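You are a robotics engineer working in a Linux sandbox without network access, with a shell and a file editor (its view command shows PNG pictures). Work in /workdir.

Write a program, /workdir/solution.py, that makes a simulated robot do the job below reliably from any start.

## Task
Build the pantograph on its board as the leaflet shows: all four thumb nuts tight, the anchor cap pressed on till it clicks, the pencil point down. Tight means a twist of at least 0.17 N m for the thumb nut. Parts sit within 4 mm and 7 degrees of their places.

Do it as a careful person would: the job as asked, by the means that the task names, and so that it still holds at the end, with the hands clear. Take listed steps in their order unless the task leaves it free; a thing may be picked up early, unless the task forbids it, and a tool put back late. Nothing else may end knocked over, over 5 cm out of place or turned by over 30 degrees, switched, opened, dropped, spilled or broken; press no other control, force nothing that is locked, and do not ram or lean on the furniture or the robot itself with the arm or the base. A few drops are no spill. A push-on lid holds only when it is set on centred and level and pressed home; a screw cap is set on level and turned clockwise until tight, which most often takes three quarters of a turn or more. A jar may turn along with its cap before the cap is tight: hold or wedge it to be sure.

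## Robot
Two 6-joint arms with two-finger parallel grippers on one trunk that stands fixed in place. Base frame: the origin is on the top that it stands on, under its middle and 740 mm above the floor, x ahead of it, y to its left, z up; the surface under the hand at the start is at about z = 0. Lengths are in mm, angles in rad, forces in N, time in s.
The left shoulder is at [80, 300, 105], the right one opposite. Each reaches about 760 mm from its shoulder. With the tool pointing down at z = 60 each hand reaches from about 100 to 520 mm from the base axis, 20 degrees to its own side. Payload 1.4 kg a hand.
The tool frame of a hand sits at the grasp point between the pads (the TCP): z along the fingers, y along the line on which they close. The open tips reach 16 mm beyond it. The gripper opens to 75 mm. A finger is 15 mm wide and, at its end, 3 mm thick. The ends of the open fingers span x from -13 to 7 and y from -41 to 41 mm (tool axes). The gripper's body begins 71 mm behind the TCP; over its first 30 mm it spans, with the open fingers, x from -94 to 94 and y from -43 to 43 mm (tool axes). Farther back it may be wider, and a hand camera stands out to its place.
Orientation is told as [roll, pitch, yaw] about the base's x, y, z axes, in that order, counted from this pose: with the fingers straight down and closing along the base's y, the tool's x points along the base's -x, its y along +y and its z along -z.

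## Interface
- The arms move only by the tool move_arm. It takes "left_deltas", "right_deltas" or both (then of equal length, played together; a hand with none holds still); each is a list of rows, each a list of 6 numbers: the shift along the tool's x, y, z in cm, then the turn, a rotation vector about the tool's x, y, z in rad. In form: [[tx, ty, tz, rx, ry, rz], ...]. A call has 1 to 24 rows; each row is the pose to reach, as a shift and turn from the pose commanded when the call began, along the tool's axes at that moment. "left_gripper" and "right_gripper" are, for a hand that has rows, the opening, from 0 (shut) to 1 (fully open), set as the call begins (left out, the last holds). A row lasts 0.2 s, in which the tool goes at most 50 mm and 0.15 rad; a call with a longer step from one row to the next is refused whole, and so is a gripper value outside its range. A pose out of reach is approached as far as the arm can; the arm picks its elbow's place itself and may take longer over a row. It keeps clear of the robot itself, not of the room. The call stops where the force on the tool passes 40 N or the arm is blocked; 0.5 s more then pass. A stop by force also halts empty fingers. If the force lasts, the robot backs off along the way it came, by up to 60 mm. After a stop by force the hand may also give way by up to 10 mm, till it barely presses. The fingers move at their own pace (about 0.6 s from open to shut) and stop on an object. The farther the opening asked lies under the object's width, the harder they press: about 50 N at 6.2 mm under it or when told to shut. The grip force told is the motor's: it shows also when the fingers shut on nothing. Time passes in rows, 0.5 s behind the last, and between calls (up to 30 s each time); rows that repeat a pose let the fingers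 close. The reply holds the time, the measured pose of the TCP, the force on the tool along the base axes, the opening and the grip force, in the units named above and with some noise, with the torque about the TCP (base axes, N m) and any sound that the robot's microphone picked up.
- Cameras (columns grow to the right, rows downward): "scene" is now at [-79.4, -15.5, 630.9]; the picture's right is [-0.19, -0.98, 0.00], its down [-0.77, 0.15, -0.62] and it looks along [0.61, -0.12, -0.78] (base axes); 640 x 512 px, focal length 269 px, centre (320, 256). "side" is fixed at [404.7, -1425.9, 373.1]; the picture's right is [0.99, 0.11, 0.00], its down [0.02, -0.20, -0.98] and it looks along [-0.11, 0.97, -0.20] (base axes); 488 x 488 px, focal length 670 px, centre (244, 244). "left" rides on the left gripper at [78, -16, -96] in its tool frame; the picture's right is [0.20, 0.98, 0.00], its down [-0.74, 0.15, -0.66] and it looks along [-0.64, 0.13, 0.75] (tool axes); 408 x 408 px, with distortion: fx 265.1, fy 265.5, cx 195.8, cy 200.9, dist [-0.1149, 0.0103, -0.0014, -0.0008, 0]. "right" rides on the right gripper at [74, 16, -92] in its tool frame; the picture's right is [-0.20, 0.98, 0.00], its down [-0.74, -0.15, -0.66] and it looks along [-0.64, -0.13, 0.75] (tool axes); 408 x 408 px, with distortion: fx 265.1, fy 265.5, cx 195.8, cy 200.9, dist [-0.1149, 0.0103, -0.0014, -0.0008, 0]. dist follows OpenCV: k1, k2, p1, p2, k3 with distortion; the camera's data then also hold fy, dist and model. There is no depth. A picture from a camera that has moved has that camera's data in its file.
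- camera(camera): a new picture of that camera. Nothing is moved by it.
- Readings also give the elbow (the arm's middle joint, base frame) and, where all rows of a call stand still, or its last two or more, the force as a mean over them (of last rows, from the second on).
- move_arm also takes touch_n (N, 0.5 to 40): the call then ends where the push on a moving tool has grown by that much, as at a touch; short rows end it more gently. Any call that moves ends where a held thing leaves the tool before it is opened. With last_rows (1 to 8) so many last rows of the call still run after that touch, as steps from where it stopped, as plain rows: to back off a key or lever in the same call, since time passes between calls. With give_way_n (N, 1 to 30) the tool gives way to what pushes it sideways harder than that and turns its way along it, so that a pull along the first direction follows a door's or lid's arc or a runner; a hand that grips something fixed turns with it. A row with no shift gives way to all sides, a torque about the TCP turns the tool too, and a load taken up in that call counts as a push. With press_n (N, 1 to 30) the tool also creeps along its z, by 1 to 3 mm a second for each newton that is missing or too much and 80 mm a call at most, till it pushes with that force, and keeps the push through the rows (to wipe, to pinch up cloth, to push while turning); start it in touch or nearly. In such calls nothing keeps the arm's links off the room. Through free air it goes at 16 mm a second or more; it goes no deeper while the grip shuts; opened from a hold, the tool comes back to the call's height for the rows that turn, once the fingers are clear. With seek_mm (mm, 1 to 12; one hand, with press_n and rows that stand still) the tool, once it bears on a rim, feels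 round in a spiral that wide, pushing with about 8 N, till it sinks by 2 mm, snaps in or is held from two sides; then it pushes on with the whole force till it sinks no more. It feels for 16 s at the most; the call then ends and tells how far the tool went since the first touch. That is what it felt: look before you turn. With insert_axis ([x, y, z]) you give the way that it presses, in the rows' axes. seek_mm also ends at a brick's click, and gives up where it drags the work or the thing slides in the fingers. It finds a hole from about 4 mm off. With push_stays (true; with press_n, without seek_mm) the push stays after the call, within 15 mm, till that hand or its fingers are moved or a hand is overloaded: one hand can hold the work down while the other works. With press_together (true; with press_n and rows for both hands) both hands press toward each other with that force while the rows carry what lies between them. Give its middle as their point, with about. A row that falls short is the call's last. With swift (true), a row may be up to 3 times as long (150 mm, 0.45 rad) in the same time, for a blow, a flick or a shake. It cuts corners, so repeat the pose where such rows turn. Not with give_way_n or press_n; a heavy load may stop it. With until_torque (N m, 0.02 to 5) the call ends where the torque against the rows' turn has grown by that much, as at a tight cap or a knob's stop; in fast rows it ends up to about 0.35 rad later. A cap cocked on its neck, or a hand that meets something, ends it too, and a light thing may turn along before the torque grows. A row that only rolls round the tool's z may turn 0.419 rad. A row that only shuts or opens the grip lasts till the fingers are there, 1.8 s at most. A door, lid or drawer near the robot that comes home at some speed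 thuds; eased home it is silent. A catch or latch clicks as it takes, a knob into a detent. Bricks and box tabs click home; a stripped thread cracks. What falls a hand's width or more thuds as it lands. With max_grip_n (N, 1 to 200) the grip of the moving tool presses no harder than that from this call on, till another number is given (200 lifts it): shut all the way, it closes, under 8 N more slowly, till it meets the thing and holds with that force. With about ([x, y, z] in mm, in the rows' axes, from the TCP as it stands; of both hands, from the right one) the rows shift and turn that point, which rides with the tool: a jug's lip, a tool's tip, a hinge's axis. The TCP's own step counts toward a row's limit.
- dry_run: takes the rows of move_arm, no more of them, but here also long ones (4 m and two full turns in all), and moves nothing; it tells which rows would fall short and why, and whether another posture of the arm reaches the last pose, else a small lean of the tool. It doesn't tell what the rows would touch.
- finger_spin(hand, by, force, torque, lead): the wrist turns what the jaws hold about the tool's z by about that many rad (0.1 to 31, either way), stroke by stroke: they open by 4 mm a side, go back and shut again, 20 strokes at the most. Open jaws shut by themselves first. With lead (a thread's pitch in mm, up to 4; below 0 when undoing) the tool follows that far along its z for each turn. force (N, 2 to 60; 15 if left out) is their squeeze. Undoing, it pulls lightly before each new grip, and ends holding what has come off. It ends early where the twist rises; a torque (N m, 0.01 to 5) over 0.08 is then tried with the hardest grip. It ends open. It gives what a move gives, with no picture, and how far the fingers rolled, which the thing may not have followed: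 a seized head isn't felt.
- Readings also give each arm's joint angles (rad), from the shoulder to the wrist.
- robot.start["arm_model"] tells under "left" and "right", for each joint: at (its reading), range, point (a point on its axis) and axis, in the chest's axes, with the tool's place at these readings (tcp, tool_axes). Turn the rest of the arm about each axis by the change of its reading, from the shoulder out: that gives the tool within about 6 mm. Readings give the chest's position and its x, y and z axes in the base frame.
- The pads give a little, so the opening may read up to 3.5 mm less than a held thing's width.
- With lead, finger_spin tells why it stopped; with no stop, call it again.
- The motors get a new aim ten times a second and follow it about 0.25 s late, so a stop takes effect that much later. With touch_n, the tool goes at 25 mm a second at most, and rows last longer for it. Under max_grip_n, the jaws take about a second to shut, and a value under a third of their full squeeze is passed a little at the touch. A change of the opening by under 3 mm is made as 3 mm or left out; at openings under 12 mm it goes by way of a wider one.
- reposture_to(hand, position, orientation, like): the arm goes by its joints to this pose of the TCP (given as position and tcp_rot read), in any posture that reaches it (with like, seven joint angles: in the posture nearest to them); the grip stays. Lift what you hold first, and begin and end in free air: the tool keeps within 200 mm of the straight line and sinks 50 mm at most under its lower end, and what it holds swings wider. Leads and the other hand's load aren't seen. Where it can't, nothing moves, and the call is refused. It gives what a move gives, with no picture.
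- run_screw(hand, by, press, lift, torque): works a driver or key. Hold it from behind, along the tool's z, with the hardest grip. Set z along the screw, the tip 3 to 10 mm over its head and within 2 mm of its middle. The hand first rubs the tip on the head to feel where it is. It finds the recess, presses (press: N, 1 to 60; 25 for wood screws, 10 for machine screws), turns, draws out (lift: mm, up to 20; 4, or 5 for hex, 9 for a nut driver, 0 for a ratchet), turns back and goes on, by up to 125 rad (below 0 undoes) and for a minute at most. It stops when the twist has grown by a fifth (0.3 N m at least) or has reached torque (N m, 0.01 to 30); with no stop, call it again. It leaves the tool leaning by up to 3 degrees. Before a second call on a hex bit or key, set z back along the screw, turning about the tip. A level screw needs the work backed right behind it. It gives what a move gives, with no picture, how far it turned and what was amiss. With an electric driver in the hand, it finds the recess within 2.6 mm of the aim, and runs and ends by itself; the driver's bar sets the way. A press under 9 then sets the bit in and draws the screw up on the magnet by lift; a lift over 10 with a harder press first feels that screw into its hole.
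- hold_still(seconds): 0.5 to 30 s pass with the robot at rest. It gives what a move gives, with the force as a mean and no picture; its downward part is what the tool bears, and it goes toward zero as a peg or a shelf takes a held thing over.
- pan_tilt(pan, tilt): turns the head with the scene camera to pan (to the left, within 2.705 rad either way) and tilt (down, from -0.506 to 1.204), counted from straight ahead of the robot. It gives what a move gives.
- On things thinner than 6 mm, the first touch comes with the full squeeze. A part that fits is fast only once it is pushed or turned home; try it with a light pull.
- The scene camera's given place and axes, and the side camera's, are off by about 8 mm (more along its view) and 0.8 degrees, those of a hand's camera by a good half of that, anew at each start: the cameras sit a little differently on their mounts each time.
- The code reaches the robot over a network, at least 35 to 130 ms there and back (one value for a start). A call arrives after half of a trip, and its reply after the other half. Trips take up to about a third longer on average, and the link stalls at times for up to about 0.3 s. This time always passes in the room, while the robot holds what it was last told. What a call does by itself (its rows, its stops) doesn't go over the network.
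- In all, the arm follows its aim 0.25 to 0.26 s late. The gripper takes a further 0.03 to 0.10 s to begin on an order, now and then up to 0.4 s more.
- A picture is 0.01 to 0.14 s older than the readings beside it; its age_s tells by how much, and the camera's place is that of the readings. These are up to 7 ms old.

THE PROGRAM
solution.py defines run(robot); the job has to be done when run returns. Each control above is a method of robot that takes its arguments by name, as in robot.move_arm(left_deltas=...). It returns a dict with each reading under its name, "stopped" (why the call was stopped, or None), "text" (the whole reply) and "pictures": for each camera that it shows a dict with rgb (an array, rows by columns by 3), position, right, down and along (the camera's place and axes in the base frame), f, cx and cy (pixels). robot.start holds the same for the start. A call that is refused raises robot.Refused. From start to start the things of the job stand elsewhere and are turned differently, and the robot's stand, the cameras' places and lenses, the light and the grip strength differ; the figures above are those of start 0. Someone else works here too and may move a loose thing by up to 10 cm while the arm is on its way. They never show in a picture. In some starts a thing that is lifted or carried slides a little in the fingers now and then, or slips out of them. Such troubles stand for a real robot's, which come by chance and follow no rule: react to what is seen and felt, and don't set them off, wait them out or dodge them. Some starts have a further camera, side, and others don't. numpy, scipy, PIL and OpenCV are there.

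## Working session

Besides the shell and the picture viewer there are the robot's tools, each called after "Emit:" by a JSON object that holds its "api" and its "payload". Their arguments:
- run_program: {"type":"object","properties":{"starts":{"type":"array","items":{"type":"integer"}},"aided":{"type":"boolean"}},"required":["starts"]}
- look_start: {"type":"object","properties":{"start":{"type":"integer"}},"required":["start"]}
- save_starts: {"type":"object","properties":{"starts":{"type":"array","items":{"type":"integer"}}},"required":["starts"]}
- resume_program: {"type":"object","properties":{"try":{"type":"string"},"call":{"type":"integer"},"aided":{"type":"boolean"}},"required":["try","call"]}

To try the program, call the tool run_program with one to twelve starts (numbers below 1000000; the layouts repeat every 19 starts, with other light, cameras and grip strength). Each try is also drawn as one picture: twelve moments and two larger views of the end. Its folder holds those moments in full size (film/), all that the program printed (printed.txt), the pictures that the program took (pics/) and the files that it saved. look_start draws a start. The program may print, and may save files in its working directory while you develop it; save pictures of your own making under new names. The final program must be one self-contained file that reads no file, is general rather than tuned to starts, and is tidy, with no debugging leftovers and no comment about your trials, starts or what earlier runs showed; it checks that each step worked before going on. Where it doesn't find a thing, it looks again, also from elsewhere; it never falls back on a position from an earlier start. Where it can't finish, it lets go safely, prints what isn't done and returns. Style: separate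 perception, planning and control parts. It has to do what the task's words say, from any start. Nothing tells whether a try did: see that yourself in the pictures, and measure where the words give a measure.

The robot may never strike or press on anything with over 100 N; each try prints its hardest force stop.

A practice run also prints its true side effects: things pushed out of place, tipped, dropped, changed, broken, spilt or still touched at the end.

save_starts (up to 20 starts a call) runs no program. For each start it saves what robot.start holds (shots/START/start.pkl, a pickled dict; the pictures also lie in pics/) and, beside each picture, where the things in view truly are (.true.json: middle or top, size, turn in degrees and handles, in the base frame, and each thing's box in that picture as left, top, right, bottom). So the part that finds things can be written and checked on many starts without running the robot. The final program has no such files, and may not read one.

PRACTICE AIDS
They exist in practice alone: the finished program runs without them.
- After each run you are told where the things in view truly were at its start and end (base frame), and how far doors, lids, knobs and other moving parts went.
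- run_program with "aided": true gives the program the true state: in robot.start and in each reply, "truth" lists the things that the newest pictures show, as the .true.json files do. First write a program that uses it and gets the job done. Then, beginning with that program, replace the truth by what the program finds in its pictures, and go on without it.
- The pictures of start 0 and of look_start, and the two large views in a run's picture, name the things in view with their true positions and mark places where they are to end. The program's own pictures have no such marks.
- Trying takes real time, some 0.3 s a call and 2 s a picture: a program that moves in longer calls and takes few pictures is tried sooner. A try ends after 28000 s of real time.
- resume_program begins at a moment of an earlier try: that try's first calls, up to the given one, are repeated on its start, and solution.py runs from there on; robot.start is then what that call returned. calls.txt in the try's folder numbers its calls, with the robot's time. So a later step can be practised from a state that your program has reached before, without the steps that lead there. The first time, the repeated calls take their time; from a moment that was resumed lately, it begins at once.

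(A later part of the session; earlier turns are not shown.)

```bash
cd /workdir; wc -l src/*; cat build.sh; cat src/a_geometry.py src/b_shapes.py
```

```text
      0 src/__pycache__
    167 src/a_geometry.py
    223 src/b_shapes.py
    179 src/c_world.py
    258 src/d_tracking.py
    305 src/e_finding.py
    232 src/f_bench.py
    304 src/g_planning.py
    254 src/h_control.py
    420 src/i_skills.py
    194 src/j_job.py
   2536 total
#!/bin/bash
# build.sh [experiment file] : development build with logging; build.sh final : the tidy program
cd /workdir
if [ "$1" = final ]; then cat src/[a-y]_*.py | grep -v '# DEV$' > solution.py
else cat src/[a-y]_*.py dev/hooks.py $1 > solution.py; fi
python -c "import ast;ast.parse(open('/workdir/solution.py').read())" && wc -l solution.py
"""Builds the pantograph of the leaflet with two soft-jointed arms and their hand cameras.

Lengths are in mm and angles in rad. A pose is a 4x4 matrix; a twist is a shift and a rotation vector.
"""
import contextlib
import functools
import itertools

import cv2
import numpy as np
from scipy.optimize import lsq_linear
from scipy.spatial import ConvexHull
from scipy.spatial.transform import Rotation


class Setback(Exception):
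    """A step went otherwise than planned."""


class OutOfReach(Setback):
    """An arm was told a pose that it may not take."""


# ======================================================================================================
# Geometry
# ======================================================================================================

X, Y, Z = np.eye(3)
MRAD = 1e-3
DEG = np.pi / 180


def shift(x=0.0, y=0.0, z=0.0):
    pose = np.eye(4)
    pose[:3, 3] = x, y, z
    return pose


def turn(vector):
    pose = np.eye(4)
    pose[:3, :3] = cv2.Rodrigues(np.array(vector, float))[0]
    return pose


def pose_of(twist):
    return shift(*twist[:3]) @ turn(twist[3:])


def twist_of(pose):
    return np.r_[pose[:3, 3], Rotation.from_matrix(pose[:3, :3]).as_rotvec()]


def inverse(pose):
    back = np.eye(4)
    back[:3, :3] = pose[:3, :3].T
    back[:3, 3] = -pose[:3, 3] @ pose[:3, :3]
    return back


def carry(pose, points):
    return np.asarray(points, float) @ pose[:3, :3].T + pose[:3, 3]


def place_of(pose):
    return pose[:3, 3].copy()


def yaw_of(pose):
    return np.arctan2(pose[1, 0], pose[0, 0])


def adjoint(pose):
    """Takes a twist from the pose's own axes to those that the pose is given in."""
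    rotation = pose[:3, :3]
    return np.block([[rotation, np.cross(pose[:3, 3], rotation.T).T], [np.zeros((3, 3)), rotation]])


def unit(vectors):
    return vectors / (np.linalg.norm(vectors, axis=-1, keepdims=True) + 1e-12)


def wrap(angle, period=2 * np.pi):
    return (angle + period / 2) % period - period / 2


def tilt_of(pose):
    return np.arccos(np.clip(pose[2, 2], -1, 1))


def about(point, pose):
    """The same movement as the pose, made about this point."""
    return shift(*point) @ pose @ shift(*-np.asarray(point))


def apart(a, b):
    """The distance between two points as seen from above."""
    return np.linalg.norm((np.asarray(a)[..., :2] - np.asarray(b)[..., :2]), axis=-1)


def spread(*sigmas):
    return np.diag(np.square(np.array(sigmas, float)))


# ======================================================================================================
# Kinematics. Joints: base, shoulder, elbow, wrist pitch, wrist side, roll; at zero the upper arm is
# upright and the tool points down.
# ======================================================================================================

HANDS = ('left', 'right')
SIDE = {'left': 1, 'right': -1}
DOWN = np.diag([-1.0, 1.0, -1.0, 1.0])
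JOINT_AXES = (Z, Y, Y, Y, X, Z)
LINKS = ((20, 0, 0), (0, 0, 264.05), (245, 0, 59.95), (0, 0, -73.95), (0, 0, 0), (-44, 0, -166.3))
JOINT_LOW = np.array([-2.5, -1.5, -1.536, -3.1, -1.53, -2.059])
JOINT_HIGH = np.array([2.5, 2.05, 1.483, -0.035, 1.53, 2.059])
STRAIGHT_ELBOW = -0.9


def arm_base(hand):
    return np.array([60.0, 300.0 * SIDE[hand], 105.0])


def links(hand, joints):
    """The pose of each link at its joint, and last that of the flange."""
    pose = shift(*arm_base(hand))
    for angle, axis, link in zip(joints, JOINT_AXES, LINKS):
        pose = pose @ turn(axis * angle)
        yield pose
        pose = pose @ shift(*link)
    yield pose


def forward(hand, joints):
    """The tool's pose, and each joint's axis as a twist in the base frame (6x6)."""
    poses, screws = list(links(hand, joints)), []
    for pose, axis in zip(poses, JOINT_AXES):
        (x, y, z), (a, b, c) = pose[:3, 3], pose[:3, :3] @ axis
        screws.append((y * c - z * b, z * a - x * c, x * b - y * a, a, b, c))
    return poses[-1] @ DOWN, np.array(screws).T


def joints_for(hand, tools):
    """The joint angles for poses of the tool; beyond reach, those of the arm stretched toward it."""
    flange = tools @ DOWN
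    x, y, z = np.moveaxis(flange[..., :3, 3] - flange[..., :3, :3] @ LINKS[5] - arm_base(hand), -1, 0)
    base = np.arctan2(y, x)
    cos, sin = np.cos(base)[..., None], np.sin(base)[..., None]
    ahead, across = cos * flange[..., 0, :] + sin * flange[..., 1, :], cos * flange[..., 1, :] - sin * flange[..., 0, :]
    pitch = np.arctan2(ahead[..., 2], flange[..., 2, 2])
    out, up = np.hypot(x, y) - LINKS[0][0] - LINKS[3][2] * np.sin(pitch), z - LINKS[3][2] * np.cos(pitch)
    upper, fore, span = LINKS[1][2], np.linalg.norm(LINKS[2]), np.hypot(out, up)
    shoulder = np.arctan2(out, up) - np.arccos(np.clip((upper ** 2 + span ** 2 - fore ** 2) / (2 * upper * span), -1, 1))
    forearm = (np.arctan2(out - upper * np.sin(shoulder), up - upper * np.cos(shoulder))
               - np.arctan2(LINKS[2][0], LINKS[2][2]))
    return np.stack([base, shoulder, forearm - shoulder, pitch - forearm,
                     -np.arcsin(np.clip(across[..., 2], -1, 1)), np.arctan2(across[..., 0], across[..., 1])], -1)


def joint_margin(joints):
    """How far the joints are from their stops, and the elbow from being nearly straight."""
    return np.minimum(np.minimum(joints - JOINT_LOW, JOINT_HIGH - joints).min(-1), (joints[..., 2] - STRAIGHT_ELBOW) / 2)


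def read_pose(reply, hand):
    pose = shift(*reply[hand + '_position'])
    pose[:3, :3] = Rotation.from_euler('xyz', reply[hand + '_tcp_rot']).as_matrix()
    return pose @ DOWN


# ======================================================================================================
# What the things look like: convex solids with a colour each
# ======================================================================================================

# Lightness, redness and yellowness, as logarithms against the grey of the table. Brass may glare and show white.
TONES = {
    'table': (0, 0, 0), 'walnut': (0, 0.27, 0.22), 'walnut pocket': (-0.6, 0.27, 0.22), 'ring': (0, 0.72, 0.15),
    'pine': (0.3, 0.12, 0.22), 'pine pocket': (-0.1, 0.14, 0.25), 'beech': (0.25, 0.24, 0.24),
    'hole': (-0.8, 0.25, 0.3), 'brass': (-0.1, 0.22, 0.85), 'black': (-0.9, 0, 0), 'red': (-0.4, 0.85, 0.05),
    'blue': (-0.3, -0.65, -0.4), 'steel': (0, 0, 0), 'paper': (0.8, 0, 0), 'gripper': (-0.7, 0, 0),
}
MATERIALS = list(TONES)
TONE_TABLE = np.array([TONES[name] for name in MATERIALS], float)
GLARE_TABLE = np.array([(0.7, 0, 0.22) if name == 'brass' else TONES[name] for name in MATERIALS], float)
TONE_OF_RGB = np.array([[1 / 3, 1 / 3, 1 / 3], [1, -1, 0], [0, 1, -1]])
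TONE_TRUST = np.array([0.3, 1.0, 1.0])

BOARD_TOP, POCKET_FLOOR = 20.0, 11.0
PINE_TOP = 18.0
HEAD_HEIGHT, PIVOT_HEIGHT = 18.0, 42.0
SEAT = POCKET_FLOOR + HEAD_HEIGHT
BAR_PITCH, BAR_WIDTH, BAR_THICKNESS = 95.0, 22.0, 8.0
NUT_RADIUS, NUT_HEIGHT, NUT_COLLAR = 12.5, 14.0, 5.0
CAP_RADIUS, CAP_HEIGHT = 9.0, 18.0
PENCIL_RADIUS, PENCIL_LENGTH = 5.5, 80.0
ANCHOR_TOP = 46.0
RAIL_TOP = 26.0

# The joints of the linkage on the board: x runs along its long side to the right, y away from the robot.
HALF = BAR_PITCH / np.sqrt(2)
SITES = {'left': (-HALF, 5), 'top': (0, 5 + HALF), 'right': (HALF, 5), 'tracer': (0, 5 - HALF),
         'anchor': (-2 * HALF, 5 - HALF), 'pencil': (2 * HALF, 5 - HALF)}
JOINT_SITES = ('left', 'top', 'right', 'tracer')
TRAY_POCKETS = [(x, 5) for x in (-84, -28, 28, 84)]
TRAY_PEGS = [(x, -70) for x in (-84, -28, 28, 84)] + [(-28, 76)]
TUBE_SITE, TUBE_FLOOR, TUBE_TOP = (28, 76), 4.0, 40.0


class Solid:
    """A convex solid, with points along its edges. weight tells how well its outline can be measured."""

    def __init__(self, vertices, material, step=2.0, weight=1.0, flat=False):
        self.vertices = np.array(vertices, float)
        self.material, self.weight, self.flat = MATERIALS.index(material), weight, flat
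        hull = ConvexHull(self.vertices)
        self.planes = hull.equations[np.unique(hull.equations.round(3) + 0.0, axis=0, return_index=True)[1]]
        self.middle = (self.vertices.min(0) + self.vertices.max(0)) / 2
        self.radius = np.linalg.norm(self.vertices - self.middle, axis=1).max()
        rows = []
        for face, neighbours in enumerate(hull.neighbors):
            for corner, other in enumerate(neighbours):
                first, second = hull.equations[[face, other], :3]
                if other > face and first @ second < 1 - 1e-7:
                    a, b = self.vertices[np.delete(hull.simplices[face], corner)]
                    length = np.linalg.norm(b - a)
                    count = max(1, round(length / step)) if length > 0.3 else 0
                    rows += [(a + (b - a) * (k + 0.5) / count, (b - a) / length, first, second) for k in range(count)]
        self.edges = np.array(rows)
        self.triangles = self.vertices[hull.simplices]


def skin_of(solids, step):
    """Points all over the solids, about a step apart."""
    points = []
    for a, b, c in np.vstack([solid.triangles for solid in solids]):
        count = int(max(np.linalg.norm([b - a, c - a, c - b], axis=1)) / step * 1.5) + 1
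        points += [a + (b - a) * i / count + (c - a) * j / count for i in range(count + 1) for j in range(count + 1 - i)]
    points = np.array(points)[np.unique(np.round(np.array(points) / step), axis=0, return_index=True)[1]]
    return np.vstack([points] + [solid.vertices for solid in solids])


def ring(radius, z, sides=24, at=(0, 0), phase=0.0):
    angles = phase + np.arange(sides) * 2 * np.pi / sides
    return np.c_[at[0] + radius * np.cos(angles), at[1] + radius * np.sin(angles), np.full(sides, z)]


def lathe(profile, material, sides=24, at=(0, 0), phase=0.0, **options):
    return Solid(np.vstack([ring(radius, z, sides, at, phase) for radius, z in profile]), material, **options)


def spot(radius, z, material, sides=16, at=(0, 0), phase=0.0, layer=1, **options):
    """A mark on a flat face."""
    return lathe([(radius, z - 0.03 * layer), (radius, z + 0.03 * layer)], material, sides, at, phase, flat=True,
                 **options)


def box(xs, ys, zs, material, **options):
    return Solid(list(itertools.product(xs, ys, zs)), material, **options)


def hex_pocket(at, top, material):
    return spot(10.6, top, material, 6, at, 30 * DEG, layer=3, weight=0)


def board_solids():
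    tracer, anchor = SITES['tracer'], SITES['anchor']
    return [box((-165.2, 165.2), (-105.2, 105.2), (0, BOARD_TOP), 'walnut', step=7),
            box((94.0, 160.6), (-99.5, -28.95), (BOARD_TOP - 0.1, BOARD_TOP + 0.1), 'paper', step=7, flat=True),
            spot(17.1, BOARD_TOP, 'ring', 32, tracer, step=4), spot(13.45, BOARD_TOP, 'walnut', 32, tracer, layer=2, step=4),
            lathe([(12.8, BOARD_TOP), (12.8, 22), (9, 25)], 'brass', 24, anchor, weight=0),
            lathe([(9, 25), (9, SEAT)], 'brass', 24, anchor, weight=0),
            lathe([(2.9, SEAT), (2.9, ANCHOR_TOP - 1.5), (2, ANCHOR_TOP)], 'brass', 12, anchor, weight=0),
            *[hex_pocket(SITES[site], BOARD_TOP, 'walnut pocket') for site in JOINT_SITES]]


def tray_solids():
    """The board that the small parts come on."""
    return [box((-120, 120), (-110, 110), (0, PINE_TOP), 'pine', step=7),
            lathe([(9.5, PINE_TOP), (9.5, TUBE_TOP)], 'pine', 12, TUBE_SITE, weight=0),
            *[lathe([(2.5, PINE_TOP), (2.5, 24)], 'pine', 6, site, weight=0) for site in TRAY_PEGS],
            *[hex_pocket(site, PINE_TOP, 'pine pocket') for site in TRAY_POCKETS]]


def rack_solids():
    """The board that the bars come on."""
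    return [box((-120, 120), (-110, 110), (0, PINE_TOP), 'pine', step=7),
            *[box((x - 4, x + 4), (-100, 100), (PINE_TOP, RAIL_TOP), 'pine', step=7, weight=0) for x in (-35, 35)]]


def leaflet_solids():
    """It leans back on its lower edge."""
    return [Solid([(x, y + thickness, z) for x in (-210, 210) for y, z in ((0, 0), (143, 265)) for thickness in (0, 3)],
                  'paper', step=12)]


def stand_solids():
    """The head's mast and the arms' feet, and their plates with the room that the robot keeps round them."""
    feet = [arm_base(hand)[:2] for hand in HANDS]
    return [lathe([(70, 0), (70, 60)], 'gripper', 12, (-30, 0), step=50, weight=0),
            lathe([(40, 0), (40, 400)], 'gripper', 12, (-50, 0), step=50, weight=0),
            *[lathe([(56, 0), (56, 110)], 'gripper', 12, foot, step=50, weight=0) for foot in feet],
            *[box((x - 57, x + 57), (y - 165, y + 165), (0, 27), 'gripper', step=50, weight=0) for x, y in feet]]


def pivot_solids(material):
    return [lathe([(9.15, 0.1), (9.15, HEAD_HEIGHT - 0.4)], material, 6, phase=30 * DEG),
            lathe([(2.9, HEAD_HEIGHT - 1), (2.9, PIVOT_HEIGHT - 12)], 'steel', 12, weight=0),
            lathe([(2.9, PIVOT_HEIGHT - 12), (2.9, PIVOT_HEIGHT - 1), (2.2, PIVOT_HEIGHT)], 'steel', 12, weight=0.4)]


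def nut_solids():
    """A disc on a narrow collar."""
    return [lathe([(12.1, NUT_COLLAR), (12.1, NUT_HEIGHT)], 'brass', 32),
            lathe([(6, 0), (6, NUT_COLLAR)], 'brass', 16),
            spot(2.4, NUT_HEIGHT, 'hole', 12), spot(2.4, 0, 'hole', 12)]


def cap_solids():
    return [lathe([(8.7, 0), (8.7, 15), (6.2, 16.8), (2, CAP_HEIGHT)], 'blue'), spot(3.0, 0, 'hole', 12, weight=0.5)]


def pencil_solids():
    return [lathe([(5.2, 12), (5.2, PENCIL_LENGTH - 1), (4.2, PENCIL_LENGTH)], 'black', step=3),
            lathe([(0.5, 0), (5.2, 12)], 'beech', 12, weight=0),
            lathe([(5.3, 61), (5.3, 64)], 'brass', 24, weight=0.5)]


def bar_solids(holes, socket=None):
    ends = [min(holes), max(holes) if socket is None else socket]
    solids = [Solid(np.vstack([ring(BAR_WIDTH / 2, z, 20, (x, 0), 9 * DEG) for x in ends for z in (0, BAR_THICKNESS)]),
                    'beech', step=4)]
    solids += [spot(3.7, z, 'hole', at=(x, 0)) for x in holes for z in (0, BAR_THICKNESS)]
    if socket is not None:
        solids += [lathe([(10.5, BAR_THICKNESS), (10.5, 22)], 'brass', at=(socket, 0), step=3),
                   spot(6.0, 22, 'hole', at=(socket, 0), weight=0)]
    return solids


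# Four sections of a finger from its tip up, in tool axes with the jaws shut.
FINGER = np.array([[(6.5, 0, 13.85), (6.5, 2.6, 13.85), (-5.8, 0, 13.85), (-5.8, 1.5, 13.85)],
                   [(6.8, 0.66, -13.4), (6.8, 7.3, -13.4), (-33.4, 0.7, -19.05), (-33.4, 6, -19.05)],
                   [(6.9, 2.5, -45.4), (6.9, 20.6, -45.4), (-74.3, 1.55, -42.6), (-74.3, 23.2, -42.6)],
                   [(8, 2.5, -64), (8, 30, -64), (-76, 1.55, -64), (-76, 33, -64)]])


def finger_solids(side):
    sections = FINGER * [1, side, 1]
    return [Solid(np.vstack(sections[k:k + 2]), 'gripper', step=step, weight=weight)
            for k, step, weight in ((0, 1.5, 1), (1, 3, 1), (2, 8, 0))]


def palm_solids():
    return [box((-94, 8), (-55, 55), (-100, -64), 'gripper', step=10, weight=0)]


def housing_solids():
    """The gripper's body with its camera, and the wrist, for keeping clear."""
    return [box((-94, 96), (-45, 45), (-125, -70), 'gripper', step=50, weight=0),
            box((-85, 8), (-50, 50), (-85, -62), 'gripper', step=50, weight=0),
            box((-86, -2), (-42, 42), (-250, -125), 'gripper', step=50, weight=0)]


class Kind:
    """What parts of one sort have in common. The first solid is the one that it is known by. turns is how many equal
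    ways it can stand (0: round), rests are the tilts in degrees that it stays lying at, and zone tells where it is
    gripped: for a bar the places along it, else from what height to what height."""

    def __init__(self, solids, turns, width, rests, zone):
        self.solids, self.turns, self.width, self.rests, self.zone = solids, turns, width, rests, zone
        self.is_bar, self.is_pivot = width == BAR_WIDTH, turns == 6
        self.middle = solids[0].middle
        self.colours = list(dict.fromkeys(MATERIALS[solid.material] for solid in solids if solid.weight == 1 and not solid.flat))
        self.skin = skin_of([solid for solid in solids if not solid.flat], 5)
        self.equals = np.array([turn(Z * 2 * np.pi * k / (turns or 24)) for k in range(turns or 24)])

    def lying(self, attitude):
        """The pose with this attitude in which the part touches the plane z = 0 with its middle over the origin."""
        x, y, _ = attitude[:3, :3] @ self.middle
        return shift(-x, -y, -(self.skin @ attitude[2, :3]).min()) @ attitude


KINDS = {
    'black pivot': Kind(pivot_solids('black'), 6, 6, (0, 90), (HEAD_HEIGHT + 2, None)),
    'tracer pivot': Kind(pivot_solids('red'), 6, 6, (0, 90), (HEAD_HEIGHT + 2, None)),
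    'plain long bar': Kind(bar_solids((-95, 0, 95)), 2, BAR_WIDTH, (0,), (0, -18, 18, -55, 55, -72, 72)),
    'socket bar': Kind(bar_solids((-95, 0), 95), 1, BAR_WIDTH, (0,), (18, 0, 55, -18, -55, -70)),
    'short bar': Kind(bar_solids((-47.5, 47.5)), 2, BAR_WIDTH, (0,), (0, -15, 15)),
    'thumb nut': Kind(nut_solids(), 0, 2 * NUT_RADIUS, (0, 90, 180), (3.0, NUT_HEIGHT - 1.8)),
    'anchor cap': Kind(cap_solids(), 0, 2 * CAP_RADIUS, (0, 90), (3.5, CAP_HEIGHT - 2)),
    'pencil': Kind(pencil_solids(), 0, 2 * PENCIL_RADIUS, (90,), (60.0, None)),
}wc: src/__pycache__: Is a directory
```

```bash
cd /workdir; cat src/c_world.py src/d_tracking.py
```

```text
# ======================================================================================================
# The estimate: where everything is, and how each arm errs, in one Kalman filter
# ======================================================================================================

class Body:
    """A rigid thing. Its pose is counted from its parent: another body, an arm's model or None for the base frame."""

    def __init__(self, name, solids, parent=None, pose=None, slot=None):
        self.name, self.solids, self.parent, self.pose, self.slot = name, solids, parent, pose, slot

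    @property
    def known(self):
        return self.pose is not None

    @property
    def kind(self):
        return KINDS[self.name]

    def rides_on(self, other):
        return self.parent is other or (isinstance(self.parent, Body) and self.parent.rides_on(other))


class ArmModel:
    """The true joint angles are the read ones plus an offset, a sag under the arm's weight, a play and a slack
    that is new with every move. The arm's foot is a little off, too."""
    SAG_JOINTS = (1, 2, 3, 4)
    MASSES = {1: 1.2, 2: 1.0, 3: 0.45, 5: 0.8}
    PLAY = np.array([3.5, 1.6, 1.0, 1.2, 2.1, 1.5]) * MRAD
    MEAN = np.r_[np.array([0, 5, 0, 0, 0, 0, 0.8, 0.6, 11, 8]) * MRAD, -PLAY, np.zeros(6), 0, 0, -1.8, 0, -13 * MRAD, 0]
    SIGMA = np.r_[np.array([22, 14, 20, 30, 22, 35, 1, 3, 6, 4] + [0.6] * 6 + [0.9] * 6) * MRAD, 1.2, 1.8, 1.5, 4 * MRAD, 4 * MRAD, 0]
    SLACK, JOINT_TERMS, FOOT = slice(16, 22), slice(0, 22), slice(22, 28)

    def __init__(self, hand, slot, joints):
        self.hand, self.slot, self.joints = hand, slot, joints
        self.errors, self.play = self.MEAN.copy(), np.zeros(6)
        self.last = None, None

    def gravity(self, joints):
        """The torque of the arm's own weight on each joint, in N m."""
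        screws, poses, torque = forward(self.hand, joints)[1], list(links(self.hand, joints)), np.zeros(6)
        for index, mass in self.MASSES.items():
            x, y, _ = carry(poses[index], np.array(LINKS[index]) * 0.5)
            torque[:index + 1] += mass * 9.81e-3 * np.array([0, 0, -1, -y, x, 0]) @ screws[:, :index + 1]
        return torque

    def terms(self, joints, play):
        return np.c_[np.eye(6), np.diag(self.gravity(joints))[:, self.SAG_JOINTS], np.diag(play), np.eye(6)]

    def true_joints(self, joints):
        return joints + self.terms(joints, self.play) @ self.errors[self.JOINT_TERMS]

    def foot(self):
        base = shift(*arm_base(self.hand))
        return base @ pose_of(self.errors[self.FOOT]) @ inverse(base)

    def tool(self, joints=None):
        """Where the tool truly is when the motors read these angles, or their present ones."""
        joints = self.joints if joints is None else joints
        key = joints.tobytes(), self.play.tobytes(), self.errors.tobytes()
        if key != self.last[0]:
            self.last = key, self.foot() @ forward(self.hand, self.true_joints(joints))[0]
        return self.last[1]

    def sensitivity(self):
        screws = adjoint(self.foot()) @ forward(self.hand, self.true_joints(self.joints))[1]
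        return np.c_[screws @ self.terms(self.joints, self.play), adjoint(shift(*arm_base(self.hand)))]

    def joints_to_read(self, tool):
        """What the motors read when the tool truly stands at this pose."""
        true = joints = joints_for(self.hand, inverse(self.foot()) @ tool)
        for _ in range(2):
            joints = joints + true - self.true_joints(joints)
        return joints

    def joints_roughly(self, tools):
        """The same for many poses at once, with the errors of a usual posture."""
        usual = np.array([0, 0.5, 0.2, -0.7, 0, 0])
        return joints_for(self.hand, inverse(self.foot()) @ tools) + usual - self.true_joints(usual)


class World:
    def __init__(self):
        self.covariance = np.zeros((0, 0))
        self.bodies, self.arms = [], {}

    def reserve(self, covariance):
        start, size = len(self.covariance), len(covariance)
        self.covariance = np.pad(self.covariance, (0, size))
        self.covariance[start:, start:] = covariance
        return slice(start, start + size)

    def add_arm(self, hand, joints):
        self.arms[hand] = ArmModel(hand, self.reserve(np.diag(ArmModel.SIGMA ** 2)), joints)
        return self.arms[hand]

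    def add(self, name, solids, parent=None, pose=None, covariance=np.zeros((6, 6))):
        self.bodies.append(Body(name, solids, parent, pose, self.reserve(covariance)))
        return self.bodies[-1]

    def pose(self, body):
        if body is None:
            return np.eye(4)
        return body.tool() if isinstance(body, ArmModel) else self.pose(body.parent) @ body.pose

    def sensitivity(self, body):
        """How the filter's state moves the body, as a twist in the base frame."""
        if body is None:
            return np.zeros((6, len(self.covariance)))
        if isinstance(body, ArmModel):
            matrix = self.sensitivity(None)
            matrix[:, body.slot] = body.sensitivity()
            return matrix
        matrix = self.sensitivity(body.parent)
        matrix[:, body.slot] += adjoint(self.pose(body))
        return matrix

    def between(self, reference, body):
        """The body's pose from the reference, and how the state moves it along the body's own axes."""
        pose = self.pose(body)
        return (inverse(self.pose(reference)) @ pose,
                adjoint(inverse(pose)) @ (self.sensitivity(body) - self.sensitivity(reference)))

    def put(self, body, parent, pose, covariance):
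        """Starts a body's estimate afresh."""
        body.parent, body.pose = parent, pose
        self.covariance[body.slot, :] = self.covariance[:, body.slot] = 0
        self.covariance[body.slot, body.slot] = covariance

    def hand_over(self, body, parent):
        """From now on the body moves with this parent."""
        body.pose, matrix = self.between(parent, body)
        body.parent = parent
        self.covariance[body.slot, :] = matrix @ self.covariance
        self.covariance[:, body.slot] = self.covariance @ matrix.T

    def restate(self, body, change):
        """Takes other axes for a body that looks the same in them."""
        matrix = adjoint(inverse(change))
        body.pose = body.pose @ change
        self.covariance[body.slot, :] = matrix @ self.covariance[body.slot, :]
        self.covariance[:, body.slot] = self.covariance[:, body.slot] @ matrix.T

    def doubt(self, body, covariance):
        self.covariance[body.slot, body.slot] += covariance

    def arm_moved(self, hand, joints):
        arm = self.arms[hand]
        step = joints - arm.joints
        arm.joints, arm.play = joints, np.clip(arm.play + step / arm.PLAY, -1, 1)
        keep = np.exp(-np.abs(step).sum() - np.minimum(0.04 + np.abs(step) / 0.01, 0.25))
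        index = np.arange(arm.slot.start, arm.slot.stop)[arm.SLACK]
        arm.errors[arm.SLACK] *= keep
        self.covariance[index, :] *= keep[:, None]
        self.covariance[:, index] *= keep
        self.covariance[index, index] += (1 - keep ** 2) * arm.SIGMA[arm.SLACK] ** 2

    def fuse(self, reference, body, seen, information, floor):
        """Takes in a measured pose of the body from the reference; information may lack some directions."""
        step = np.zeros(len(self.covariance))
        for _ in range(3):
            expected, matrix = self.between(reference, body)
            cross = self.covariance @ matrix.T
            gain = cross @ np.linalg.solve(np.eye(6) + information @ (matrix @ cross + floor), information)
            change = gain @ (twist_of(inverse(expected) @ seen) + matrix @ step) - step
            self.nudge(change)
            step += change
            if np.abs(matrix @ change)[3:].max() < 0.01:
                break
        self.covariance -= gain @ cross.T
        self.covariance = (self.covariance + self.covariance.T) / 2

    def nudge(self, change):
        for arm in self.arms.values():
            arm.errors += change[arm.slot]
        for body in self.bodies:
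            if body.known and change[body.slot].any():
                body.pose = body.pose @ pose_of(change[body.slot])


# ======================================================================================================
# Perception: fitting a body's outline to a picture
# ======================================================================================================

def widened(mask, margin):
    return cv2.dilate(mask.astype(np.uint8), cv2.getStructuringElement(cv2.MORPH_ELLIPSE, (2 * margin + 1,) * 2)) > 0


class View:
    """A picture, with the body of the camera that took it."""

    def __init__(self, world, camera, picture):
        self.world, self.camera = world, camera
        self.info = {key: value for key, value in picture.items() if key != 'rgb'}  # DEV
        self.image = cv2.GaussianBlur(picture['rgb'].astype(np.float32), (0, 0), 0.5) + 10
        self.tones = np.log(self.image) @ TONE_OF_RGB.T.astype(np.float32)
        self.size = np.array(self.image.shape[1::-1])
        self.focal = np.array([picture['f'], picture.get('fy', picture['f'])])
        self.centre = np.array([picture['cx'], picture['cy']])
        self.distortion = np.array(picture.get('dist', np.zeros(5)), float)
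        self.clipped = self.image > 258
        self.glare = widened((self.image[..., :2] > (238, 230)).all(-1) & (self.tones[..., 1] < 0.065), 2)
        self.slopes = {}
        self.mask_fingers()

    def mask_fingers(self):
        self.hidden = self.cover([body for body in self.world.bodies if body.name in ('finger', 'palm')
                                  and body.parent is self.camera.parent], 3)

    def project(self, points):
        x, y = np.moveaxis(points[..., :2] / np.maximum(points[..., 2:], 1.0), -1, 0)
        k1, k2, p1, p2, _ = self.distortion
        square = np.minimum(x * x + y * y, 3.0)
        scale = 1 + k1 * square + k2 * square ** 2
        return np.stack([x * scale + 2 * p1 * x * y + p2 * (square + 2 * x * x),
                         y * scale + 2 * p2 * x * y + p1 * (square + 2 * y * y)], -1) * self.focal + self.centre

    def rays(self, pixels):
        flat = cv2.undistortPoints(((pixels - self.centre) / self.focal).reshape(-1, 1, 2), np.eye(3), self.distortion)
        return unit(np.c_[flat[:, 0], np.ones(len(flat))])

    def pose_of(self, body):
        return inverse(self.world.pose(self.camera)) @ self.world.pose(body)

    def placed(self, but=None):
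        """The bodies that are known, each with its pose from the camera."""
        return [(body, self.pose_of(body)) for body in self.world.bodies if body.known and body.solids and body is not but]

    def inside(self, pixels, margin=2):
        return ((pixels >= margin) & (pixels <= self.size - 1 - margin)).all(-1)

    def index(self, pixels):
        """The rows and columns of pixels."""
        return tuple(np.moveaxis(pixels.round().astype(int).clip(0, self.size - 1), -1, 0)[::-1])

    def shows(self, pixels):
        return self.inside(pixels) & ~self.hidden[self.index(pixels)]

    def silhouette(self, placed, margin):
        """The pixels that these (solid, pose) pairs take up."""
        mask = np.zeros(self.image.shape[:2], np.uint8)
        for solid, pose in placed:
            points = carry(pose, np.vstack([solid.vertices, solid.edges[:, 0]]))
            if (points[:, 2] > 10).sum() > 2:
                pixels = self.project(points[points[:, 2] > 10]).clip(-3000, 3000)
                cv2.fillConvexPoly(mask, cv2.convexHull((pixels * 8).round().astype(np.int32)), 1, shift=3)
        return widened(mask, margin)

    def cover(self, bodies, margin, materials=range(len(MATERIALS))):
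        return self.silhouette([(solid, pose) for body in bodies for pose in [self.pose_of(body)] for solid in body.solids
                                if solid.material in materials], margin)

    def cast(self, rays, placed):
        """For each ray the distance, the solid and the material that it meets first among (body, pose) pairs."""
        camera = self.world.pose(self.camera)
        depth = camera[2, 3] / np.maximum(-rays @ camera[2, :3], 1e-4)
        hit, material = np.zeros(len(rays), np.int64), np.zeros(len(rays), int)
        for body, pose in placed:
            eye, local = place_of(inverse(pose)), rays @ pose[:3, :3]
            for solid in body.solids:
                offset = solid.middle - eye
                near = np.flatnonzero(offset @ offset - np.maximum(local @ offset, 0) ** 2 < solid.radius ** 2)
                if len(near):
                    rate = local[near] @ solid.planes[:, :3].T
                    reach = -(solid.planes[:, :3] @ eye + solid.planes[:, 3]) / np.where(rate == 0, 1e-12, rate)
                    enter, leave = np.where(rate < 0, reach, 0).max(1), np.where(rate >= 0, reach, np.inf).min(1)
                    first = (enter < leave) & (enter < depth[near])
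                    near = near[first]
                    depth[near], hit[near], material[near] = enter[first], id(solid), solid.material
        return depth, hit, material

    def slope(self, scale):
        """The step in tone across each pixel, along the columns and the rows, at this scale."""
        if scale not in self.slopes:
            soft = cv2.GaussianBlur(self.tones, (0, 0), scale)
            gain = 2.5 * np.hypot(scale, 1.0) / 8
            self.slopes[scale] = np.concatenate([cv2.Sobel(soft, -1, 1, 0), cv2.Sobel(soft, -1, 0, 1)], -1) * gain
        return self.slopes[scale]


class Outline:
    """The points of a body's silhouette that a view should show, each with the change of tone across it as it is
    without and with glare. With whole, what rides on the body counts as a part of it. A round part's outline
    tells nothing of its spin."""

    def __init__(self, view, body, pose, whole=False):
        self.view, self.own = view, body.name == 'finger'
        freedoms = np.r_[np.ones(5), body.name not in KINDS or body.kind.turns > 0]
        self.telling = np.outer(freedoms, freedoms)
        eye = place_of(inverse(pose))
        members = [(body, np.eye(4))] + [(other, other.pose) for other in view.world.bodies if whole and other.parent is body]
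        solids, frames = zip(*[(solid, frame) for member, frame in members for solid in member.solids if solid.weight])
        edges = np.vstack([solid.edges @ frame[:3, :3].T + np.outer([1, 0, 0, 0], place_of(frame))
                           for solid, frame in zip(solids, frames)])
        owner = np.repeat(np.arange(len(solids)), [len(solid.edges) for solid in solids])
        facing = np.einsum('nfk,nk->nf', edges[:, 2:], eye - edges[:, 0]) > 0
        spots = carry(pose, edges[:, 0])
        keep = (facing[:, 0] != facing[:, 1]) & (spots[:, 2] > 25) & view.inside(view.project(spots), -25)
        edges, owner = edges[keep], owner[keep]
        self.points, self.tangents, self.outward = edges[:, 0], edges[:, 1], edges[:, 2] + edges[:, 3]
        self.weights, self.contrast = np.zeros(0), np.zeros((2, 0, 3))
        if not len(edges):
            return
        pixels, normals = self.trace(pose)
        placed = [(other, pose @ inverse(view.pose_of(body)) @ view.pose_of(other) if other is body or other.rides_on(body)
                   else view.pose_of(other)) for other in view.world.bodies if other.known and other.solids]
        probes = pixels + np.array([-0.6, 0.6, 3.0, -2.2])[:, None, None] * normals
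        depth, hit, material = (part.reshape(4, -1) for part in view.cast(view.rays(probes), placed))
        distance = np.linalg.norm(self.points - eye, axis=1)
        flat = np.array([solid.flat for solid in solids])[owner]
        step = np.array([table[material[0]] - table[material[1]] for table in (TONE_TABLE, GLARE_TABLE)])
        if self.own:
            step[:] = TONES['gripper']
        strength = (step ** 2) @ TONE_TRUST
        contrast = (step * TONE_TRUST) / np.maximum(strength, 0.02)[..., None]
        stray = np.maximum(*[np.abs(((TONE_TABLE[material[far]] - TONE_TABLE[material[near]]) * contrast[0]).sum(1))
                             for near, far in ((1, 2), (0, 3))])
        keep = ((hit[0] == np.array([id(solid) for solid in solids])[owner]) & (material[0] != material[1])
                & (depth[1] > distance * 0.985) & (stray < 0.45) & (strength[0] > 0.02))
        resting = ~flat & (depth[1] < distance + 1.5)
        weights = np.array([solid.weight for solid in solids])[owner] * np.where(resting | (stray > 0), 0.3, 1.0)
        self.points, self.tangents, self.outward = self.points[keep], self.tangents[keep], self.outward[keep]
        self.weights, self.contrast = weights[keep], contrast[:, keep]
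        self.dev = [solids[k] for k in owner[keep]], resting[keep]  # DEV

    def trace(self, pose):
        """Where the points fall in the picture, and the outward normals there."""
        project = self.view.project
        pixels = project(carry(pose, self.points))
        normals = unit(project(carry(pose, self.points + 0.1 * self.tangents)) - pixels)[:, ::-1] * [1, -1]
        out = project(carry(pose, self.points + 0.1 * self.outward)) - pixels
        return pixels, normals * np.where((normals * out).sum(1) < 0, -1, 1)[:, None]

    def motion(self, pose):
        """How a twist of the body moves the points in the picture (n x 2 x 6)."""
        project = self.view.project
        pixels = project(carry(pose, self.points))
        along = np.stack([project(carry(pose, self.points + 0.1 * axis)) - pixels for axis in (X, Y, Z)], -1) / 0.1
        return np.concatenate([along, np.cross(self.points[:, None], along)], -1)

    def visible(self, pixels):
        return self.view.inside(pixels) if self.own else self.view.shows(pixels)

    def search(self, pose, covariance, random):
        """The pose within the covariance at which the outline meets the picture's edges best, by sampling."""
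        subset = random.permutation(len(self.points))[:90]
        values, vectors = np.linalg.eigh(covariance)
        root = vectors * np.sqrt(np.maximum(values, 0))
        pixels, normals = (part[subset] for part in self.trace(pose))
        motion = self.motion(pose)[subset] @ root
        wanted = -(normals[:, :, None] * self.contrast[:, subset, None]).reshape(2, -1, 6).astype(np.float32)
        reach = np.sqrt(np.mean(np.sum(motion ** 2, (1, 2))))
        if reach < 1.5:
            return pose
        rates, axes = np.linalg.eigh(np.einsum('nij,nik->jk', motion, motion) / len(subset))
        draws = np.vstack([np.zeros(6), random.normal(size=(int(np.clip(reach * 120, 300, 3000)), 6))])
        for scale in [scale for scale in (4, 2) if reach > 2.5 * scale] + [1, 1]:
            moved = pixels + np.einsum('nij,kj->kni', motion, draws)
            index = self.view.index(moved)
            responses = np.einsum('kni,vni->vkn', self.view.slope(scale)[index], wanted).clip(-0.3, 0.8)
            response = np.where(self.view.glare[index], responses.max(0), responses[0])
            score = np.where(self.visible(moved), response, 0.15) @ self.weights[subset] / self.weights[subset].sum()
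            best = draws[np.argsort(0.008 * (draws ** 2).sum(1) - score)[:15]]
            jitter = axes * np.minimum(0.5, 0.8 * scale / np.sqrt(np.maximum(rates, 1e-9)))
            draws = np.vstack([best, np.repeat(best, 50, 0) + random.normal(size=(750, 6)) @ jitter.T])
        return pose @ pose_of(root @ best[0])

    def measure(self, pose, reach):
        """For each point whether it can be seen, whether an edge lies within reach, and how far outward. An edge that
        is not found where the picture is overexposed does not count."""
        pixels, normals = self.trace(pose)
        steps = np.arange(-reach - 2, reach + 2.01, 0.5)
        lines = pixels[:, None] + steps[:, None] * normals[:, None]
        beside = pixels[:, None] + np.array([-2, 0, 2])[:, None] * normals[:, None]
        seen, washed_out = self.visible(beside).all(1), self.view.clipped[self.view.index(beside)].any(-1).sum(1) > 1
        profile = np.mean([cv2.remap(self.view.image, (lines + side * normals[:, None, ::-1] * [1, -1]).astype(np.float32),
                                     None, cv2.INTER_LINEAR, borderMode=cv2.BORDER_REPLICATE) for side in (-0.8, 0, 0.8)], 0)
        inner, outer, steps, index = profile[:, :-6], profile[:, 6:], steps[3:-3], np.arange(len(profile))
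        responses = np.einsum('nsk,vnk->vns', np.log(inner / outer), self.contrast @ TONE_OF_RGB)
        responses[1] *= self.view.glare[self.view.index(lines[:, 3:-3])]
        glaring = (responses[0].max(1).clip(0) < responses[1].max(1).clip(0, 0.45)).astype(int)
        response, channels = responses[glaring, index], self.contrast[glaring, index] @ TONE_OF_RGB
        peak = np.argmax(np.minimum(response, 1.5) * (1 - 0.35 * (steps / reach) ** 2) + 0.05 * response, 1)
        level = (inner + outer)[index, peak]
        linear = np.einsum('nsk,nk->ns', (profile[:, 1:-5] - profile[:, 5:-1]) / level[:, None], channels)
        close = np.abs(np.arange(len(steps)) - peak[:, None]) <= 2
        top = np.argmax(np.where(close, linear, -np.inf), 1).clip(1, len(steps) - 2)
        before, at, after = (linear[index, top + k] for k in (-1, 0, 1))
        offset = steps[top] + 0.25 * np.clip((before - after) / np.minimum(before - 2 * at + after, -1e-6), -2, 2)
        found = seen & (response[index, peak] > 0.22) & (at >= np.maximum(before, after))
        return found | (seen & ~washed_out), found, offset, normals

    def fit(self, pose, prior, covariance, reaches):
        """Draws the outline onto the edges; gives the Fit."""
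        stiffness = np.zeros((7, 7))
        stiffness[:6, :6] = np.linalg.inv(covariance + spread(*[1e-2] * 3, *[1e-4] * 3))
        stiffness[6, 6] = 1 / 0.25 ** 2
        for reach in reaches:
            seen, found, offset, normals = self.measure(pose, reach)
            rows = np.c_[np.einsum('ni,nij->nj', normals, self.motion(pose)), np.ones(len(offset))]
            weights = self.weights * found / max(1.0, (self.weights * found).sum() / 40)
            pull, step = np.r_[twist_of(inverse(pose) @ prior), 0], np.zeros(7)
            for scale in (reach / 2, reach / 3, reach / 4, reach / 4):
                trust = weights / (1 + ((offset - rows @ step) / scale) ** 2) / (0.15 * reach + 0.1) ** 2
                normal, slope = rows.T @ (rows * trust[:, None]), rows.T @ (trust * offset)
                step = np.linalg.solve(normal + stiffness, slope + stiffness @ pull)
            pose = pose @ pose_of(step[:6])
        good = found & (np.abs(offset - rows @ step) < 0.9)
        share = normal[:6, 6] / (normal[6, 6] + stiffness[6, 6])
        information = (normal[:6, :6] - np.outer(share, normal[6, :6])) * self.telling
        rest = slope[:6] - share * slope[6] - information @ step[:6]
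        free = np.linalg.solve(information + spread(*[0.5] * 3, *[20] * 3), rest * np.diag(self.telling))
        return Fit(pose, pose @ pose_of(free), information, self.weights @ good, self.weights @ seen)


class Fit:
    """pose heeds the prior, seen only the picture. support and expected are weighted counts of outline points."""

    def __init__(self, pose, seen=None, information=None, support=0.0, expected=0.0):
        self.pose, self.seen, self.information, self.support, self.expected = pose, seen, information, support, expected
        self.quality = support / (expected + 1)
        self.good = support > 8 and self.quality > 0.55


RANDOM = np.random.default_rng(0)


def track(view, body, pose, covariance, whole=False):
    """Fits the body to the picture from a pose in the camera's frame and that pose's covariance."""
    outline = Outline(view, body, pose, whole)
    if len(outline.points) < 6:
        return Fit(pose)
    covariance = covariance * outline.telling
    fit = outline.fit(outline.search(pose, covariance, RANDOM), pose, covariance, (4, 3))
    outline = Outline(view, body, fit.pose, whole)
    return outline.fit(fit.pose, pose, covariance, (3, 2, 2)) if len(outline.points) >= 6 else Fit(pose)
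```

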